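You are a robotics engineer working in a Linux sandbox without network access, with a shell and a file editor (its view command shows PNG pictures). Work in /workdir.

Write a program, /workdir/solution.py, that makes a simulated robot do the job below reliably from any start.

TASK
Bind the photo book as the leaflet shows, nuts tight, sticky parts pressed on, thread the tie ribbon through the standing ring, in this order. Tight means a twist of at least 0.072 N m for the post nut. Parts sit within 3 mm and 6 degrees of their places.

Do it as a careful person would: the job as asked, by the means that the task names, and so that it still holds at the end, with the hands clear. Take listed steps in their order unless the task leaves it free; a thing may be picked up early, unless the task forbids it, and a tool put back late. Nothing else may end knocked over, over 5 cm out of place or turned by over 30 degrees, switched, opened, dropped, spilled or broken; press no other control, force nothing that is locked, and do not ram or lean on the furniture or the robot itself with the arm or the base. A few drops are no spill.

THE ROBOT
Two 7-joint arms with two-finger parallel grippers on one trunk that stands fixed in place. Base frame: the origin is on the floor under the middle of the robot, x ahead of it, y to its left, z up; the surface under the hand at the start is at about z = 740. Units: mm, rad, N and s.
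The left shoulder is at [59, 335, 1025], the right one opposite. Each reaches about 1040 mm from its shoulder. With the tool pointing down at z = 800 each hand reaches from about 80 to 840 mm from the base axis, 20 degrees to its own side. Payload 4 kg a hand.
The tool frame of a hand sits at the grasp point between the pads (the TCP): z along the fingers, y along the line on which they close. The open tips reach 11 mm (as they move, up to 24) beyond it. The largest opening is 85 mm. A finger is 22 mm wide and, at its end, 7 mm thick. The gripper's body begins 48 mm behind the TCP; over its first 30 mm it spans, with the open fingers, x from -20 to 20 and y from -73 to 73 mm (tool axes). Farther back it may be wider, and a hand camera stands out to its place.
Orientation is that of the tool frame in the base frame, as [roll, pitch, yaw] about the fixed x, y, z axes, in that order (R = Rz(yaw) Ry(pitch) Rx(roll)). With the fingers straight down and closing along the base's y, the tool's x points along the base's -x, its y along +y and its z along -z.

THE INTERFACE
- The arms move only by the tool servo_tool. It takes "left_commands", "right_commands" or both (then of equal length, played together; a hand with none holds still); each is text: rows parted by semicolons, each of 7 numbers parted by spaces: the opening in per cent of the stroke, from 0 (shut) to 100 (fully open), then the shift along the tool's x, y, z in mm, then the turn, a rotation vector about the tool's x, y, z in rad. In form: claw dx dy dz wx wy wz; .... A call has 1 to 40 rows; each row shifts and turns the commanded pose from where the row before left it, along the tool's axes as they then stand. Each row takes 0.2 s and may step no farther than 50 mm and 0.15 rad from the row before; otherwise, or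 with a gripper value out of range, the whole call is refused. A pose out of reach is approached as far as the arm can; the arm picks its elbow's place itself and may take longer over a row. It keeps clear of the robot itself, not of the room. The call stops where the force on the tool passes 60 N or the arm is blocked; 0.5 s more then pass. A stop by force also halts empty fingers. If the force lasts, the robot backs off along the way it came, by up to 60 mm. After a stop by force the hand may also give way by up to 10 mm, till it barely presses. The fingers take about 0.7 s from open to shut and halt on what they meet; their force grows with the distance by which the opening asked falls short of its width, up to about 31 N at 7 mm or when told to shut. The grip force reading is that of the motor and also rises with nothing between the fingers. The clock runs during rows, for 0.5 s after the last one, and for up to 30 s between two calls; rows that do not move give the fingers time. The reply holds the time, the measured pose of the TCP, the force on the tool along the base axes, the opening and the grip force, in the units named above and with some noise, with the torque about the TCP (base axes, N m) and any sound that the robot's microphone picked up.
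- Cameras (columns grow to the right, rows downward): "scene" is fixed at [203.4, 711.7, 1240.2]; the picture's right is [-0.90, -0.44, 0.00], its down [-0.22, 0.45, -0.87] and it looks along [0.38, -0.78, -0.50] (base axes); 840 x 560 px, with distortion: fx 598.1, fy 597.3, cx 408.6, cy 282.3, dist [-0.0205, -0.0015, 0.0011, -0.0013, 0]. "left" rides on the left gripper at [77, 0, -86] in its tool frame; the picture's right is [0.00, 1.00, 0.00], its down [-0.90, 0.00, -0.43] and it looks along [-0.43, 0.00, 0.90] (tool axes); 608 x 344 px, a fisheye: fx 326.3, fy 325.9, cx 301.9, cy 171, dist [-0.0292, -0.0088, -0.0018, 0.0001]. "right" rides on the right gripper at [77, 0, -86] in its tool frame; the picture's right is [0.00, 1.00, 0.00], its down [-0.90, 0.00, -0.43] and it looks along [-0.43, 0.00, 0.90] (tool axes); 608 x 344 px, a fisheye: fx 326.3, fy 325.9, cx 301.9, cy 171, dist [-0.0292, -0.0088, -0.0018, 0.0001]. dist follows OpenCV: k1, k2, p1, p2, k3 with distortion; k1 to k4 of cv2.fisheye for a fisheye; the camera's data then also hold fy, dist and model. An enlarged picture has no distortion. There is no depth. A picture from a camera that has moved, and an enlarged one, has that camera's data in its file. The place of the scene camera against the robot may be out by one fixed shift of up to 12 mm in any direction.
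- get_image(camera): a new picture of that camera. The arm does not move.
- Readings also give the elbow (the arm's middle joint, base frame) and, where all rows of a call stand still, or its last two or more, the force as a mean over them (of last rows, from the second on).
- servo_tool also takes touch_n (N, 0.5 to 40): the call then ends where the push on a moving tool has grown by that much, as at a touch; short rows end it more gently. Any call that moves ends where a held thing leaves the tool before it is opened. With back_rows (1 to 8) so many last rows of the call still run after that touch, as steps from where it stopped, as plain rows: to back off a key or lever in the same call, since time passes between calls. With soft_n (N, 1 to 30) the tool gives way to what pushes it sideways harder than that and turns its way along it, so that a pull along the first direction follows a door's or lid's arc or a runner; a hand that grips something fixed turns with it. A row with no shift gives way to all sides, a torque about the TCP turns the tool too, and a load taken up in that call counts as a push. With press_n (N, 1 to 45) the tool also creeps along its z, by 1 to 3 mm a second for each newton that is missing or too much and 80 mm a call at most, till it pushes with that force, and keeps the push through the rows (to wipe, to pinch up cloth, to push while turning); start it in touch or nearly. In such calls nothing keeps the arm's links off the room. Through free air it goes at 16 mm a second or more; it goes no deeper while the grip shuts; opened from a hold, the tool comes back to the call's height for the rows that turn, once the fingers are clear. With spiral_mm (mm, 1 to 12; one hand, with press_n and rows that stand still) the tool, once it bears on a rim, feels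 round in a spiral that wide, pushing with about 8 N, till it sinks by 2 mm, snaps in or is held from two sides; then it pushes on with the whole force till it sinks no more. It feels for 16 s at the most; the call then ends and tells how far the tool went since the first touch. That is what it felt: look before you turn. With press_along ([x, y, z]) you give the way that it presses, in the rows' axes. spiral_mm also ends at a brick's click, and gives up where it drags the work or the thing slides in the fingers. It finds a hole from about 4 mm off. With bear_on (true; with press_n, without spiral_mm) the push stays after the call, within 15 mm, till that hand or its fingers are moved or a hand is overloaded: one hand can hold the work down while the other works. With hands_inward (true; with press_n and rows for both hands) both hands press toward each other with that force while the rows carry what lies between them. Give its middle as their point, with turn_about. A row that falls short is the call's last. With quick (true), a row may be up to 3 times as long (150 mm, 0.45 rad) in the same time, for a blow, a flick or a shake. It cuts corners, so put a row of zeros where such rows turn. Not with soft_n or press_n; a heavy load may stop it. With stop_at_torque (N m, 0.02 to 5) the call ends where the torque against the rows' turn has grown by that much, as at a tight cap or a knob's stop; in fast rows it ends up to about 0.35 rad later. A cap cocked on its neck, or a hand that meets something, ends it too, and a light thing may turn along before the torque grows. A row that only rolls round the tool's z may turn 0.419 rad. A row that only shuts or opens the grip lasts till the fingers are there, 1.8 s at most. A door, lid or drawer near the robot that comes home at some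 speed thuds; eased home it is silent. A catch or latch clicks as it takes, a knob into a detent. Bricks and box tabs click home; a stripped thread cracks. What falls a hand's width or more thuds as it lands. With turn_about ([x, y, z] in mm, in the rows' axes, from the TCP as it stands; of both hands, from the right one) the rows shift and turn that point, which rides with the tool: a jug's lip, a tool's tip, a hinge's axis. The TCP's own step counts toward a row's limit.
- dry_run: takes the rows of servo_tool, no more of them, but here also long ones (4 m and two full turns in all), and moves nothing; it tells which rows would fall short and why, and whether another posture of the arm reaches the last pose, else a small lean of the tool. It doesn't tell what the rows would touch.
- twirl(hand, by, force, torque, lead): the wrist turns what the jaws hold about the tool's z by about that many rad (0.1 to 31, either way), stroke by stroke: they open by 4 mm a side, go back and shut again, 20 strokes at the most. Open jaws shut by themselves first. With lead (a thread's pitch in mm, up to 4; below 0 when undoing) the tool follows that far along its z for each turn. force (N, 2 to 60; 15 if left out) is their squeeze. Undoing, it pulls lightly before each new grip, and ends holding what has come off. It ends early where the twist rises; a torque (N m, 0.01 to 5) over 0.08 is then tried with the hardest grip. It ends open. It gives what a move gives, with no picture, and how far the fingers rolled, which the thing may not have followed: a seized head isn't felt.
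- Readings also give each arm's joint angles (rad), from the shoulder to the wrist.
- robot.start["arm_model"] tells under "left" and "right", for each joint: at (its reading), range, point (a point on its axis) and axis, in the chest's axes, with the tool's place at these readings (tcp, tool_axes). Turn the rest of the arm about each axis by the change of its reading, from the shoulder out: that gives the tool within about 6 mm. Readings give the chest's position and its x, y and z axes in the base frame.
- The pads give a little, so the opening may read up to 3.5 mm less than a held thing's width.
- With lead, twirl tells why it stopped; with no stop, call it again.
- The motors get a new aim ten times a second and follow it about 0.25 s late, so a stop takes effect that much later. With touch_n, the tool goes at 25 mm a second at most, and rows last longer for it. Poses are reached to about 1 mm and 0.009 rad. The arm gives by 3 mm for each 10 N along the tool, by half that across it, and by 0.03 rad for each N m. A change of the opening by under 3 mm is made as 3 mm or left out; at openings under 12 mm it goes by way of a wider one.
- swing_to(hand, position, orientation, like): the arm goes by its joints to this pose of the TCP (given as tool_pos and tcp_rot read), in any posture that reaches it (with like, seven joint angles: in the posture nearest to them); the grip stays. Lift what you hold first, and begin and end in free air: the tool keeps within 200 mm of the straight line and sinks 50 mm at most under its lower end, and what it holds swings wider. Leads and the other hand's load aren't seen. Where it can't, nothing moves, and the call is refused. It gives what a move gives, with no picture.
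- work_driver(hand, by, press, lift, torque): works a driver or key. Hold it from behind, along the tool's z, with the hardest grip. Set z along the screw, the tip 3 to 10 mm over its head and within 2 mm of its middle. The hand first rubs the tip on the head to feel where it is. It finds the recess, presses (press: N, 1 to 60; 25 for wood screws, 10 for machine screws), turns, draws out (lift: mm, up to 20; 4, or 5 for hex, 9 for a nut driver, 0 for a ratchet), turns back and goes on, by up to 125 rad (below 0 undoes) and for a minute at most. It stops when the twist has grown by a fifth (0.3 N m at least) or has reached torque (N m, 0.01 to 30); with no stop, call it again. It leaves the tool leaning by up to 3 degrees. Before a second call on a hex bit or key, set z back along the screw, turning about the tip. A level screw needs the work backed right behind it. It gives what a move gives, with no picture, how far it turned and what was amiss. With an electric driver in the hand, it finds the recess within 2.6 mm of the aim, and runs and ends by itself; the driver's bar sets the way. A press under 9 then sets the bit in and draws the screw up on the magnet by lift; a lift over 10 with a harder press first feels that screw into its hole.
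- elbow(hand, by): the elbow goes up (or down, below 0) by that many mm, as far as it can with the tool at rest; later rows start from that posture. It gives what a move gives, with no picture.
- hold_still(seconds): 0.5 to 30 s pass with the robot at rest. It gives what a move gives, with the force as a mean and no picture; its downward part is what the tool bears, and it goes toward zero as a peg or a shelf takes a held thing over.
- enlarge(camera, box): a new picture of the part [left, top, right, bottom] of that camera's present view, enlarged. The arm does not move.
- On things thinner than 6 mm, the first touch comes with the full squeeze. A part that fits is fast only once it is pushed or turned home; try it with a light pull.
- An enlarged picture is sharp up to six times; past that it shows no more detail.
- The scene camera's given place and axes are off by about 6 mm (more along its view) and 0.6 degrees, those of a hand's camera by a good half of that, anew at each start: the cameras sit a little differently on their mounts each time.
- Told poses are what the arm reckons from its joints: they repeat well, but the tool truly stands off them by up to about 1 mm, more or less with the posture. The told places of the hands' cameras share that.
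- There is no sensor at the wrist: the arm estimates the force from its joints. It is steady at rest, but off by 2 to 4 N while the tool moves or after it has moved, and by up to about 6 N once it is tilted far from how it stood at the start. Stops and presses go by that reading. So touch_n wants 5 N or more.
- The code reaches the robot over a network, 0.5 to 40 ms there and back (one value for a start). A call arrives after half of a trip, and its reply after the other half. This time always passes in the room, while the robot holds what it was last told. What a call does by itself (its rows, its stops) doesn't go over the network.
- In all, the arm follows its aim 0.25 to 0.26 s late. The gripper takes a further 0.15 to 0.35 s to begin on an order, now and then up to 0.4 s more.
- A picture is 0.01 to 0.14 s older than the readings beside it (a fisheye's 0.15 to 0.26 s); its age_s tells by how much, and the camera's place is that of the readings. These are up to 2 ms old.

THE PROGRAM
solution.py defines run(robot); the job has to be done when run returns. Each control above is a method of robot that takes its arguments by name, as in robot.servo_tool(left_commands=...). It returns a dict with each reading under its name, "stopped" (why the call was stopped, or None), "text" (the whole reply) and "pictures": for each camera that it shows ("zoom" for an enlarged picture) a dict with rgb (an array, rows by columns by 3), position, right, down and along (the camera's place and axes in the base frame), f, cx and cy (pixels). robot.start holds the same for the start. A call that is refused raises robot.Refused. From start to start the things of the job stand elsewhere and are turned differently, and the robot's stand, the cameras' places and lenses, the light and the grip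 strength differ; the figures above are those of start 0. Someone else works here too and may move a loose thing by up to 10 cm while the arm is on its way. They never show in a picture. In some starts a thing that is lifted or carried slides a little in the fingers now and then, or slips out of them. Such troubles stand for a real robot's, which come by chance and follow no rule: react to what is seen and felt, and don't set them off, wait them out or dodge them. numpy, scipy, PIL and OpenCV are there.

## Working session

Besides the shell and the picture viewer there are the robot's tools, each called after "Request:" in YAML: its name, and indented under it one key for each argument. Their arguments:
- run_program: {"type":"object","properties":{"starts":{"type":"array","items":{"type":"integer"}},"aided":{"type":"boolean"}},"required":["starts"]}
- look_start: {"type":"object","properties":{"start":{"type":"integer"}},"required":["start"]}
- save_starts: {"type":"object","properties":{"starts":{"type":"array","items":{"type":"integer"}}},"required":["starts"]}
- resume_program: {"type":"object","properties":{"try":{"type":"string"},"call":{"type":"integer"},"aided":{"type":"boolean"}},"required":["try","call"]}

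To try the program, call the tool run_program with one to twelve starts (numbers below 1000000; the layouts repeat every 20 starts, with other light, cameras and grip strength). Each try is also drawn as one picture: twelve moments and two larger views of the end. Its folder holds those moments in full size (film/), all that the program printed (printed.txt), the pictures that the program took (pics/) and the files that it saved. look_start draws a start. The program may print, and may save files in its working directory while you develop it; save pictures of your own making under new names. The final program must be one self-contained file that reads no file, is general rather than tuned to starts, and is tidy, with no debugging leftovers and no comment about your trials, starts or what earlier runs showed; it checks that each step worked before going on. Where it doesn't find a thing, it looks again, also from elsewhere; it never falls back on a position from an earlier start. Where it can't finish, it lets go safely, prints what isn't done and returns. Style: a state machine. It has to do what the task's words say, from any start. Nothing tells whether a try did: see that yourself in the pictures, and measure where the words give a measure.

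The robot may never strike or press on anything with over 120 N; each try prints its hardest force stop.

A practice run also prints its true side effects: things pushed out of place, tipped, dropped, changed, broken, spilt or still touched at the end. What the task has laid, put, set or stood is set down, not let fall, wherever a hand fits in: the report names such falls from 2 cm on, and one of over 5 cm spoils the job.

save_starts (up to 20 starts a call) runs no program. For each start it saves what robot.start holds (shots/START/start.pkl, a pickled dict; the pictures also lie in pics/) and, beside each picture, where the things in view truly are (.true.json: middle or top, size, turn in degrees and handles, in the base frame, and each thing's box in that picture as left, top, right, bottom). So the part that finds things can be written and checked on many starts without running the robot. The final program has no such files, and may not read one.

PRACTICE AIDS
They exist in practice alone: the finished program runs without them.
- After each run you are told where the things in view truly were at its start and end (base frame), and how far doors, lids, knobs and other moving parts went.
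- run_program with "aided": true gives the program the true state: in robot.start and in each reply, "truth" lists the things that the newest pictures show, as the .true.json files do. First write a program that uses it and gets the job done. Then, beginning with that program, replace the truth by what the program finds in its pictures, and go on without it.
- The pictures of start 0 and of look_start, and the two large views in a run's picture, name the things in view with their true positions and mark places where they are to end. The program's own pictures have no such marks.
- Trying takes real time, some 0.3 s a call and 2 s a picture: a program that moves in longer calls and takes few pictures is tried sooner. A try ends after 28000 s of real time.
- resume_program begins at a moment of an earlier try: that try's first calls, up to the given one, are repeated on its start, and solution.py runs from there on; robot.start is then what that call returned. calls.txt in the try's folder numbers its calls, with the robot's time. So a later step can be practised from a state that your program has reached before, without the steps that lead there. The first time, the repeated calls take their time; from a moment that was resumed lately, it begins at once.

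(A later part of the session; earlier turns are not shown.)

```bash
cd /workdir; for s in 20 22 25 29; do echo "# $s"; awk '/^== .* HEART/{p=1} p' runs/053_start$s/out.txt | grep -E "^==|jaws|push|STOP|off|END" | cut -c1-125 | head -36; done; tail -3 runs/053_start20/calls.txt; ls -la --time-style=full-iso runs/053_start20 | head
```

```text
# 20
== 28 HEART call 871 t 1832.5 pic 130 laid 11 fail 0 19:16:13
    off [-0.2 -0.9 -0.4] rpy [-0.  -0.1  0.1]
    jaws right t 1857.1 19:16:32 [ 349.9 -297.7  777.8] F [-0.3, -0.3, 0.5] w 25.6 g 17.9
    jaws right t 1871.5 19:16:44 [533.1 -32.  846.9] F [0.5, -0.1, 1.1] w 31.5 g 0.0
    off [-0.7 -1.  -0.5] rpy [-0.  -0.   0.7]
    STOP play/go/lower/push touch [533.9, -30.8, 848.8] [0.2, 0.1, 0.4]
    push right t 1899.8 19:17:17 [534.  -30.7 848.8] F [0.3, 0.3, 0.4] w 0.0 g 16.2
    off [-0.8 -1.1 -0.7] rpy [-0.  -0.   0.8]
== 29 WHITE_TAG call 923 t 1905.1 pic 135 laid 11 fail 0 19:17:22
    jaws right t 1922.7 19:17:35 [ 348.8 -242.4  774.5] F [0.5, -0.5, 1.1] w 39.9 g 18.1
    jaws right t 1936.2 19:17:49 [ 535.1 -110.   842.4] F [-1.3, -0.4, -1.1] w 46.4 g 0.1
    off [-0.6 -0.2  0.3] rpy [ 0.1 -0.7  0.2]
    STOP play/go/lower/push touch [533.5, -74.2, 846.5] [-0.9, 1.1, 1.2]
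    push right t 1963.5 19:18:21 [533.  -74.3 846.3] F [-0.6, 0.3, 1.3] w 0.0 g 16.2
    off [-0.8 -0.4  0.5] rpy [ 0.1 -0.5 -0.2]
== 30 RING call 971 t 1968.8 pic 140 laid 11 fail 0 19:18:26
    jaws right t 1981.0 19:18:34 [431.6 -84.4 780.8] F [-0.4, 0.5, -0.2] w 2.1 g 20.4
    STOP play/go/lower/push touch [534.6, -77.0, 851.1] [-1.1, 1.1, -0.2]
    push right t 2009.1 19:19:27 [534.7 -77.  851.2] F [-1.1, 1.6, 0.3] w 2.1 g 21.3
    jaws right t 2010.9 19:21:34 [534.7 -77.  851.2] F [-1.0, 1.3, -0.7] w 16.0 g 0.2
    off [-0.2  0.6  0. ] rpy [0.  0.  0.3]
== 31 RIBBON call 1016 t 2045.9 pic 144 laid 11 fail 0 20:07:44
    STOP play/go/lower/pinch_up touch [661.8, -58.6, 764.2] [-0.4, -0.3, 0.9]
    jaws left t 2107.7 21:31:30 [507.9 -75.9 849.8] F [2.0, 1.1, 1.3] w 0.0 g 23.3
    jaws right t 2109.8 21:34:33 [552.1 -75.4 856.5] F [-1.4, 0.1, -0.3] w 18.1 g 0.0
    jaws left t 2132.0 22:06:11 [412.3 -78.9 781. ] F [0.0, 0.3, -0.2] w 16.0 g 0.1
END DONE
# 22
== 25 HEART call 787 t 1651.2 pic 112 laid 11 fail 0 19:13:19
    off [-1.1 -0.6 -0.5] rpy [-0.1 -0.5 -0.2]
    jaws right t 1677.7 19:13:37 [ 515.4 -275.8  778.5] F [0.7, -0.2, 1.3] w 25.5 g 18.6
    jaws right t 1692.2 19:13:51 [684.5 -32.9 845.9] F [0.4, -1.3, -0.2] w 31.5 g 0.1
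    off [ 0.2 -1.1 -0.6] rpy [-0.  -0.  -0.4]
    STOP play/go/lower/push touch [686.4, -33.3, 847.4] [-1.0, 0.1, 2.3]
    push right t 1723.3 19:14:32 [686.1 -33.2 847.2] F [0.3, 0.7, 2.8] w 0.0 g 15.2
    off [ 0.2 -1.2 -0.9] rpy [-0.  -0.  -0.4]
== 26 WHITE_TAG call 842 t 1728.8 pic 117 laid 11 fail 0 19:14:36
    jaws right t 1784.3 19:15:17 [ 516.1 -221.7  774.1] F [0.8, -1.1, 1.1] w 39.9 g 19.1
    jaws right t 1797.8 19:17:26 [ 683.1 -112.1  840.7] F [1.0, -2.2, 1.5] w 46.4 g 0.0
    off [ 0.4 -0.6  0.8] rpy [-0.  -0.7 -0. ]
    STOP play/go/lower/push touch [683.9, -76.8, 845.2] [0.9, -0.5, 0.6]
    push right t 1830.3 19:36:58 [684.5 -76.3 845.3] F [0.1, -0.4, -0.5] w 0.0 g 15.2
    off [ 0.3 -0.1  0.8] rpy [-0.  -0.7  0.2]
== 27 RING call 908 t 1835.7 pic 125 laid 11 fail 0 19:37:03
    jaws right t 1848.9 19:37:13 [582.1 -85.3 780.2] F [0.1, -0.8, 0.2] w 1.9 g 19.5
    STOP play/go/lower/push touch [684.8, -78.5, 850.0] [0.4, -1.5, 1.6]
    push right t 1879.8 19:42:45 [684.5 -78.1 850.2] F [2.0, -0.9, 0.3] w 1.9 g 19.8
    jaws right t 1881.6 19:44:09 [684.5 -78.  850.3] F [1.5, -1.4, -1.1] w 16.0 g 0.1
    off [-0.   0.4  0. ] rpy [ 0.   0.  -0.4]
== 28 RIBBON call 953 t 1915.3 pic 129 laid 11 fail 0 19:48:30
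    STOP play/go/lower/pinch_up touch [805.5, -60.8, 764.8] [0.8, -0.7, 2.4]
    jaws left t 1980.6 20:02:24 [658.7 -76.3 849.8] F [1.6, -1.1, 2.0] w 0.0 g 20.5
    jaws right t 1982.5 20:03:05 [699.2 -77.2 861.9] F [0.5, -0.8, 1.6] w 17.9 g 0.2
    jaws left t 2004.0 20:06:27 [563.2 -75.7 781.6] F [0.5, -0.6, 1.0] w 16.0 g 0.1
END DONE
# 25
== 27 HEART call 852 t 1811.0 pic 125 laid 11 fail 0 19:15:47
    off [-0.3 -0.8  0.8] rpy [-0.1 -0.5 -0.5]
    jaws right t 1832.2 19:16:03 [ 468.7 -342.2  778.5] F [2.1, -0.1, 0.3] w 25.6 g 18.2
    jaws right t 1846.3 19:16:15 [633.1 -85.  846.3] F [0.8, 1.6, 0.3] w 31.6 g 0.1
    off [-0.7 -1.4 -0.5] rpy [ 0.  -0.   0.8]
    STOP play/go/lower/push touch [633.5, -84.6, 848.0] [-0.6, -0.3, 2.3]
    push right t 1874.7 19:16:51 [633.7 -84.5 848. ] F [0.2, 0.5, 1.7] w 0.0 g 31.2
    off [-1.  -0.9 -0.8] rpy [0. 0. 1.]
== 28 WHITE_TAG call 903 t 1880.5 pic 130 laid 11 fail 0 19:16:55
    jaws right t 1895.3 19:17:06 [ 467.8 -288.4  774.7] F [0.7, 0.6, 1.7] w 40.0 g 20.1
    jaws right t 1908.8 19:17:20 [ 633.3 -164.6  842.2] F [0.6, -0.9, 1.2] w 46.4 g 0.1
    off [0.4 0.5 0.3] rpy [-0.  -0.7 -0.1]
    STOP play/go/lower/push touch [634.1, -128.3, 846.0] [0.9, 0.8, 2.1]
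    push right t 1936.9 19:17:53 [ 633.1 -128.7  845.7] F [2.2, 0.0, 1.0] w 0.0 g 31.0
    off [0.6 0.6 0.6] rpy [-0.  -0.7 -0. ]
== 29 RING call 951 t 1942.7 pic 135 laid 11 fail 0 19:17:58
    jaws right t 1955.6 19:18:08 [ 532.1 -138.4  781. ] F [0.4, -0.9, 0.6] w 1.9 g 35.6
    STOP play/go/lower/push touch [634.1, -129.7, 851.0] [-0.3, 1.1, 2.8]
    push right t 1985.0 19:19:03 [ 634.1 -129.7  851. ] F [3.8, 0.3, 2.5] w 1.9 g 35.8
    jaws right t 1986.8 19:19:05 [ 633.4 -129.7  850.5] F [0.7, 0.4, 1.2] w 16.1 g 0.0
    off [1. 1. 0.] rpy [0.  0.  0.1]
== 30 RIBBON call 995 t 2020.3 pic 139 laid 11 fail 0 19:19:26
    STOP play/go/lower/pinch_up touch [759.4, -111.1, 763.9] [0.4, -1.4, 1.7]
    jaws left t 2080.8 19:20:51 [ 607.6 -129.8  849.7] F [-2.4, -2.5, 0.1] w 0.0 g 33.1
    jaws right t 2082.6 19:20:55 [ 652.8 -130.1  863.6] F [1.9, 1.0, 1.4] w 18.0 g 0.0
    jaws left t 2104.2 19:21:09 [ 512.4 -130.6  781.7] F [-1.2, -0.2, 0.9] w 16.1 g 0.0
    jaws right t 2124.8 19:21:22 [591.6 -95.5 936.2] F [0.6, 0.4, 0.8] w 85.2 g 0.1
== 31 RIBBON call 1063 t 2126.6 pic 149 laid 11 fail 1 19:21:23
    STOP play/go/lower/pinch_up touch [699.3, -127.0, 775.6] [1.6, 0.0, 1.8]
    jaws right t 2213.3 19:23:58 [ 744.7 -135.5  768.1] F [1.6, -0.3, 0.2] w 16.1 g 0.2
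    jaws right t 2224.1 19:24:05 [ 744.2 -135.6  813.1] F [1.5, 0.3, -0.2] w 24.0 g 0.0
== 32 RIBBON call 1131 t 2225.8 pic 161 laid 11 fail 2 19:24:06
    STOP play/go/lower/pinch_up touch [756.6, -73.0, 764.4] [1.2, -1.0, 1.1]
    jaws right t 2287.1 19:25:03 [ 711.7 -117.3  767.9] F [3.8, -0.7, -1.7] w 16.1 g 0.1
    STOP play/go/lower/pinch_up touch [736.4, -137.6, 764.5] [0.1, 1.1, 2.1]
    jaws right t 2337.9 19:26:09 [782.5 -75.7 770.1] F [1.5, -0.1, 1.1] w 16.1 g 0.0
# 29
== 25 HEART call 761 t 1622.5 pic 112 laid 11 fail 0 19:13:52
    off [-0.5  0.  -0.9] rpy [-0.2 -0.6 -0.7]
    jaws right t 1647.0 19:14:10 [ 401.2 -284.2  778.7] F [1.7, 0.4, -0.3] w 25.5 g 18.8
    jaws right t 1661.3 19:14:23 [585.6 -31.7 846.2] F [0.3, 0.5, 0.6] w 31.7 g 0.1
    off [-0.3 -0.2 -0.8] rpy [-0.  -0.   0.3]
    STOP play/go/lower/push touch [587.8, -30.4, 848.4] [-1.2, 0.6, 0.1]
    push right t 1688.6 19:14:59 [587.8 -30.5 848.4] F [-2.1, 0.6, 0.1] w 0.0 g 14.1
    off [-0.6 -0.1 -0.8] rpy [-0.  -0.1  0.2]
== 26 WHITE_TAG call 812 t 1694.1 pic 117 laid 11 fail 0 19:15:03
    jaws right t 1708.9 19:15:16 [ 399.6 -229.8  775.4] F [0.0, -0.3, -0.4] w 40.0 g 18.4
    jaws right t 1722.5 19:15:30 [ 585.8 -110.7  843.2] F [0.1, 0.2, -2.1] w 46.3 g 0.1
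    off [0.  0.  0.1] rpy [-0.1 -0.7  0. ]
    STOP play/go/lower/push touch [586.7, -75.0, 846.3] [-0.9, -0.4, 0.9]
    push right t 1752.1 19:16:05 [586.6 -74.7 846.3] F [-0.9, -0.6, 0.0] w 0.0 g 14.3
    off [-0.2  0.   0.4] rpy [-0.1 -0.8  0. ]
== 27 RING call 860 t 1758.0 pic 122 laid 11 fail 0 19:16:10
    jaws right t 1771.0 19:16:20 [481.9 -85.9 781.3] F [-0.9, -0.6, -2.2] w 2.1 g 18.6
    STOP play/go/lower/push touch [587.2, -76.2, 850.8] [-1.3, -0.7, -0.2]
    push right t 1801.0 19:19:23 [586.8 -76.4 850.2] F [-1.0, 0.3, -2.1] w 2.1 g 18.5
    jaws right t 1802.9 19:19:58 [586.7 -76.5 850.5] F [-1.0, 0.8, -2.3] w 16.1 g 0.1
    off [0.3 1.6 0. ] rpy [ 0.   0.  -0.8]
== 28 RIBBON call 904 t 1836.5 pic 126 laid 11 fail 0 19:22:21
    STOP play/go/lower/pinch_up touch [712.1, -61.2, 764.0] [0.1, 0.4, -0.3]
    jaws right t 1890.2 19:28:21 [696.3 -85.2 767.9] F [-0.4, -0.3, -0.8] w 16.1 g 0.1
    STOP play/go/lower/pinch_up touch [723.2, -28.9, 764.7] [-0.6, -0.3, 0.2]
    STOP play/go/pinch_up/pinch_up stopped in row 6 (right hand): the held thing left the tool; the commanded pose is now the
    jaws right t 1939.3 19:33:53 [696.9  -5.4 768.5] F [-0.2, 0.8, -0.3] w 16.1 g 0.0
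    STOP play/go/lower/pinch_up touch [692.5, -88.1, 764.0] [-0.2, 0.6, 0.1]
    jaws left t 1997.4 19:42:44 [560.9 -76.5 850.2] F [3.3, -0.7, 1.3] w 0.0 g 19.2
    jaws right t 1999.3 19:43:10 [607.8 -76.5 859.8] F [2.0, 1.8, -1.3] w 18.5 g 0.1
    jaws left t 2021.0 19:44:58 [466.2 -75.7 781.4] F [1.0, -1.2, 2.5] w 16.1 g 0.1
    jaws right t 2040.9 19:47:47 [545.8 -42.4 937.3] F [-0.8, 0.6, -0.6] w 85.3 g 0.2
== 29 RIBBON call 1032 t 2042.6 pic 144 laid 11 fail 1 19:47:58
    STOP play/go/lower/pinch_up touch [690.5, -37.7, 764.1] [0.1, 1.3, 0.7]
    jaws right t 2094.5 19:53:50 [741.5 -65.3 769. ] F [0.5, 0.2, 0.1] w 16.1 g 0.0
    STOP play/go/lower/pinch_up touch [719.9, -65.5, 764.0] [-1.3, 0.7, 0.5]
1079 2150.0 s enlarge
1080 2151.7 s servo_tool
1081 2154.7 s servo_tool
total 25100
drwxr-xr-x   4 agent agent     4096 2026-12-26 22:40:54.687815590 +0000 .
drwxr-xr-x 131 agent agent     4096 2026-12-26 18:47:03.860445699 +0000 ..
-rw-r--r--   1 agent agent    24600 1970-01-01 00:00:00.000000000 +0000 calls.txt
drwxr-xr-x   2 agent agent     4096 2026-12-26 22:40:54.495815599 +0000 film
-rw-r--r--   1 agent agent  1543451 1970-01-01 00:00:00.000000000 +0000 film.png
-rw-r--r--   1 agent agent 23851484 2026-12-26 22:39:49.207818531 +0000 log.pkl
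-rw-r--r--   1 agent agent    27813 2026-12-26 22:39:49.213532793 +0000 out.txt
drwxr-xr-x   2 agent agent    12288 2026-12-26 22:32:50.115051012 +0000 pics
-rw-r--r--   1 agent agent        0 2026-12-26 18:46:34.423480025 +0000 printed.txt
```

```bash
cd /workdir; for s in 28 37; do awk '/^== .* HEART/{p=1} p' runs/053_start$s/out.txt | grep -vE "measure_laid" | cut -c1-150 | sed 's/|.*//' | head -34; done; cat src/c_measure.py | grep -nE "^def |^[A-Z_]+ =" 
```

```text
== 25 HEART call 786 t 1671.9 pic 112 laid 11 fail 0 19:14:40
    off [ 0.3 -0.3 -0.2] rpy [-0.1 -0.6  0.8]
    fit [113] inspect/find 0.96 [ 522.2 -192.3  754.1] rpy [  0.  -0. -89.] 
    fit [114] confirm/take 1.00 [ 522.2 -193.   754.1] rpy [  0.   -0.  -89.4] 
    jaws right t 1699.0 19:14:58 [ 520.  -194.4  779.2] F [-0.5, -0.7, 1.0] w 22.0 g 0.0
While sticking on the heart: the jaws have not closed on the heart.
    jaws right t 1700.8 19:14:59 [ 520.  -194.4  779.2] F [-0.5, -0.7, 1.1] w 29.9 g 0.0
== 26 HEART call 806 t 1702.6 pic 115 laid 11 fail 1 19:15:00
    fit [116] inspect/find 0.47 [ 529.9 -194.2  748.6] rpy [ -0.    0.  -85.5] 
    fit [117, 118, 119] measure_flat/inspect 0.97 [ 529.4 -193.7  754.2] rpy [-34.3   0.1 -89.2] 
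    hind [117, 118, 119] best 0 [0.] 1.2s
    fit [120] confirm/take 1.00 [ 529.6 -193.5  754.1] rpy [-34.3  -0.2 -89.6] 
    STOP play/wait/jaws/take stopped in row 1 (right hand): the held thing left the tool; the commanded pose is now the measured one [543.1, -194.9, 7
    jaws right t 1763.7 19:15:42 [ 543.3 -194.8  778.6] F [-0.8, -1.0, 2.6] w 21.5 g 0.1
While sticking on the heart: the jaws have not closed on the heart.
    jaws right t 1765.3 19:15:43 [ 543.1 -194.6  777.4] F [-0.6, -1.1, 0.8] w 29.6 g 0.1
== 27 HEART call 839 t 1767.0 pic 121 laid 11 fail 2 19:15:44
    fit [122] inspect/find 0.69 [ 533.2 -193.7  744. ] rpy [ -0.    0.  -91.8] 
    fit [123, 124, 125] measure_flat/inspect 0.99 [ 532.  -193.5  752.7] rpy [-26.9  -1.3 -91.5] 
    hind [123, 124, 125] best 1 [0.8 3. ] 1.4s
    fit [126] confirm/take 1.00 [ 532.4 -193.4  752.5] rpy [-26.9  -1.3 -91.5] 
    jaws right t 1832.0 19:16:27 [ 548.9 -193.2  773. ] F [1.4, -0.8, 1.8] w 26.4 g 1.0
While sticking on the heart: the jaws have not closed on the heart.
    jaws right t 1833.8 19:16:29 [ 548.9 -193.4  771.9] F [0.4, -1.4, -0.3] w 34.5 g 0.2
== 28 HEART call 873 t 1835.6 pic 127 laid 11 fail 3 19:16:30
    fit [128] inspect/find 0.74 [ 535.7 -193.1  744.8] rpy [ -0.    0.  -81.9] 
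    fit [129, 130, 131] measure_flat/inspect 0.99 [ 534.7 -193.2  752. ] rpy [-23.4   1.4 -81.4] 
    hind [129, 130, 131] best 0 [3.2 3.8] 1.9s
    fit [132] confirm/take 1.00 [ 534.6 -193.1  752.1] rpy [-23.5   1.2 -81.8] 
    jaws right t 1899.5 19:17:12 [ 542.7 -193.6  777. ] F [0.8, -0.7, 0.8] w 22.0 g 0.7
While sticking on the heart: the jaws have not closed on the heart.
    jaws right t 1901.8 19:17:14 [ 542.7 -193.6  777. ] F [0.8, -0.7, -0.1] w 29.9 g 0.0
== 29 HEART call 907 t 1903.5 pic 133 laid 11 fail 4 19:17:15
    fit [134] inspect/find 0.74 [ 537.5 -192.5  745.7] rpy [ -0.   -0.  -85.4] 
== 26 HEART call 825 t 1693.5 pic 121 laid 11 fail 0 19:14:26
    off [0.3 0.2 0.1] rpy [ 0.  -1.4 -0.6]
    fit [122] inspect/find 0.95 [ 503.2 -227.3  754.2] rpy [  0.   -0.  -93.4] 
    fit [123] confirm/take 1.00 [ 502.8 -227.4  754.2] rpy [  0.   -0.  -93.8] 
    jaws right t 1721.3 19:14:45 [ 501.9 -228.   779.3] F [-1.9, 0.6, -1.0] w 22.4 g 0.2
While sticking on the heart: the jaws have not closed on the heart.
    jaws right t 1723.0 19:14:46 [ 501.9 -228.   779.2] F [-1.9, 0.8, -1.0] w 30.4 g 0.1
== 27 HEART call 845 t 1724.7 pic 124 laid 11 fail 1 19:14:47
    fit [125] inspect/find 0.39 [ 511.6 -227.5  743.6] rpy [ -0.    0.  -93.8] 
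    fit [126, 127, 128] measure_flat/inspect 0.99 [ 510.4 -227.7  752.8] rpy [-29.5  -0.1 -93.9] 
    hind [126, 127, 128] best 0 [0.  0.8] 1.2s
    fit [129] confirm/take 0.96 [ 510.4 -227.8  752.8] rpy [-29.5  -0.3 -94.2] 
    jaws right t 1782.8 19:15:25 [ 523.  -229.5  776.3] F [-0.2, 0.0, 3.2] w 22.0 g 0.0
While sticking on the heart: the jaws have not closed on the heart.
    jaws right t 1784.7 19:15:27 [ 521.6 -229.6  776.1] F [-0.6, -0.2, 3.6] w 29.5 g 0.0
== 28 HEART call 878 t 1786.4 pic 130 laid 11 fail 2 19:15:28
    fit [131] inspect/find 0.72 [ 511.7 -228.   744.4] rpy [ -0.    0.  -93.5] 
    fit [132, 133, 134] measure_flat/inspect 0.96 [ 510.6 -227.6  752.2] rpy [-24.9  -0.7 -93.5] 
    hind [132, 133, 134] best 1 [0.8 3. ] 1.3s
    fit [135] confirm/take 1.00 [ 511.1 -227.5  751.9] rpy [-24.9  -0.6 -93.4] 
    jaws right t 1850.4 19:16:10 [ 526.7 -228.1  773.3] F [0.0, 1.4, 3.6] w 26.0 g 1.4
While sticking on the heart: the jaws have not closed on the heart.
    jaws right t 1852.0 19:16:12 [ 526.8 -228.2  772.4] F [-0.2, 0.2, 1.1] w 34.0 g 0.0
== 29 HEART call 912 t 1853.7 pic 136 laid 11 fail 3 19:16:13
    fit [137] inspect/find 0.67 [ 513.1 -225.3  744.4] rpy [ -0.    0.  -86.5] 
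    fit [138, 139, 140] measure_flat/inspect 1.00 [ 512.1 -225.5  752.4] rpy [-27.3   0.5 -86. ] 
    hind [138, 139, 140] best 0 [3.3 3.8] 1.7s
    fit [141] confirm/take 1.00 [ 512.3 -225.3  752.3] rpy [-27.3   0.3 -86.5] 
    jaws right t 1917.2 19:16:54 [ 522.2 -225.3  776.6] F [-0.7, -0.9, 2.0] w 21.6 g 0.1
While sticking on the heart: the jaws have not closed on the heart.
    jaws right t 1919.0 19:16:56 [ 522.7 -225.   776. ] F [-0.6, 0.6, 0.9] w 29.5 g 0.1
== 30 HEART call 946 t 1920.7 pic 142 laid 11 fail 4 19:16:57
    fit [143] inspect/find 0.73 [ 511.8 -225.1  744.6] rpy [  0.   -0.  -89.1] 
    fit [144, 145, 146] measure_flat/inspect 1.00 [ 510.7 -225.2  751.2] rpy [-21.1   1.7 -88.5] 
3:HOLE_RADIUS = 3.1
4:HOLE_SPACING = 38.0
5:BRINK_CONTRAST = 0.1
8:def table_grey(views):
19:def disc(diameter):
24:def solid(view, tint, gaps, lines=0.0):
31:def patches(view, mask, z, least, most=math.inf):
38:def peaks(strength, offsets, favour=1.0):
47:def robust_solve(matrix, wanted, scale, prior=1e-3):
58:def crossing(sights):
68:def fit_hole(view, plane):
82:def find_holes(view, plane, half):
103:def hole_pairs(holes, within=1.2):
108:def calibrate(arm, views, middle):
145:def edge_rows(points, across, along, depth=0.0, room=99.0):
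151:def polygon(corners, z, depth, step=2.0, room=99.0):
162:def rectangle(length, width, z, depth, step=2.0, middle=(0, 0), room=99.0):
167:def circle(middle, radius, inward=False, count=24, room=99.0):
172:def cylinder_sides(eye, foot, radius, heights):
179:def edge_sightings(view, edges, pose, reach):
209:def leeway(x, y, z, roll, pitch, yaw):
214:LYING = leeway(10, 10, 0, 0, 0, 20)
215:LYING_AT_ANY_HEIGHT = leeway(10, 10, 5, 0, 0, 20)
216:ANY_WAY = leeway(10, 10, 5, 10, 10, 20)
217:BETWEEN_PADS = leeway(3, 0.5, 1, 0.5, 2, 0.3)
220:def fit_edges(views, edges, guess, freedom=LYING, reaches=(4, 2, 1)):
234:def clearest(views, edges, poses, slack=0.4):
248:def best_cover(view, mask, edges, poses, slack):
257:def distance_outside(view, tint):
264:def outline_misses(view, distances, corners, poses):
277:def fit_body(views, tint, corners, guesses, tries=8):
300:def brinks(views, middle, half, heights):
```

```bash
cd /workdir; awk '/^== .* PARK_COVER/{p=1} p' runs/053_start15/out.txt | cut -c1-150 | sed 's/|.*//' | head -40; python dev/vm.py 053_start15 5 380 PARK_COVER PARK_RING
```

```text
== 2 PARK_COVER call 66 t 99.8 pic 14 laid 0 fail 0 18:48:25
    body [15, 16, 17] measure_cover/inspect 0.93 [ 525.3 -362.9  753.5] rpy [   6.2    4.8 -133.9] tilt 8 0.3s
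    fit [15, 16, 17] measure_cover/inspect 0.94 [ 525.1 -362.7  753.9] rpy [   6.6    5.5 -133.9] 
    hind [15, 16, 17] best 0 [0.9] 12.3s
    fit [18] confirm/take 0.98 [ 525.5 -362.5  754. ] rpy [   6.6    5.5 -133.9] 
    jaws right t 152.8 18:49:14 [ 550.9 -330.4  796.3] F [-0.9, 1.9, 2.3] w 42.7 g 17.9
    tilted True right t 157.2 18:49:20 [ 567.7 -313.5  798.5] F [-0.7, -0.3, 1.2] w 42.7 g 17.5
    STOP play/go/lower/set_down touch [524.4, 84.8, 791.4] [-0.2, 1.1, 1.9]
    jaws right t 174.9 18:49:37 [524.4  84.8 791.4] F [0.1, 1.1, 1.6] w 52.5 g 0.1
    fit [23] measure_laid/in_place 0.95 [524.1  40.3 752.3] rpy [  0.   -0.1 -90.1] 
    off [-0.1 -0.2  0.3] rpy [ 0.  -0.1 -0.1]
== 3 PARK_RING call 113 t 180.9 pic 24 laid 0 fail 0 18:49:42
    body [25, 26, 27] measure_ring/inspect 0.92 [ 641.4 -204.9  757.5] rpy [  0.5  -0.1 -54.4] tilt 1 1.0s
    hind [25, 26, 27] best 2 [0.6 0.6 0.9 0.9] 2.3s
    jaws right t 237.7 18:50:27 [ 641.9 -205.5  790. ] F [-2.0, 1.2, 1.3] w 17.8 g 19.1
    tilted True right t 242.2 18:50:33 [ 620.6 -206.2  793.5] F [-1.1, 2.2, 1.4] w 17.8 g 19.7
    STOP play/go/lower/set_down touch [532.9, -37.8, 785.2] [-0.6, 0.9, 1.6]
    jaws right t 261.2 18:50:54 [532.9 -37.9 785.2] F [-0.7, 1.0, 1.3] w 28.0 g 0.0
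    body [33, 34, 35] measure_ring/inspect 0.97 [532.  -37.5 752.7] rpy [  0.   -0.5 -90.4] tilt 0 1.1s
== 4 PARK_NUT call 174 t 298.0 pic 36 laid 0 fail 0 18:51:20
END DONE
```

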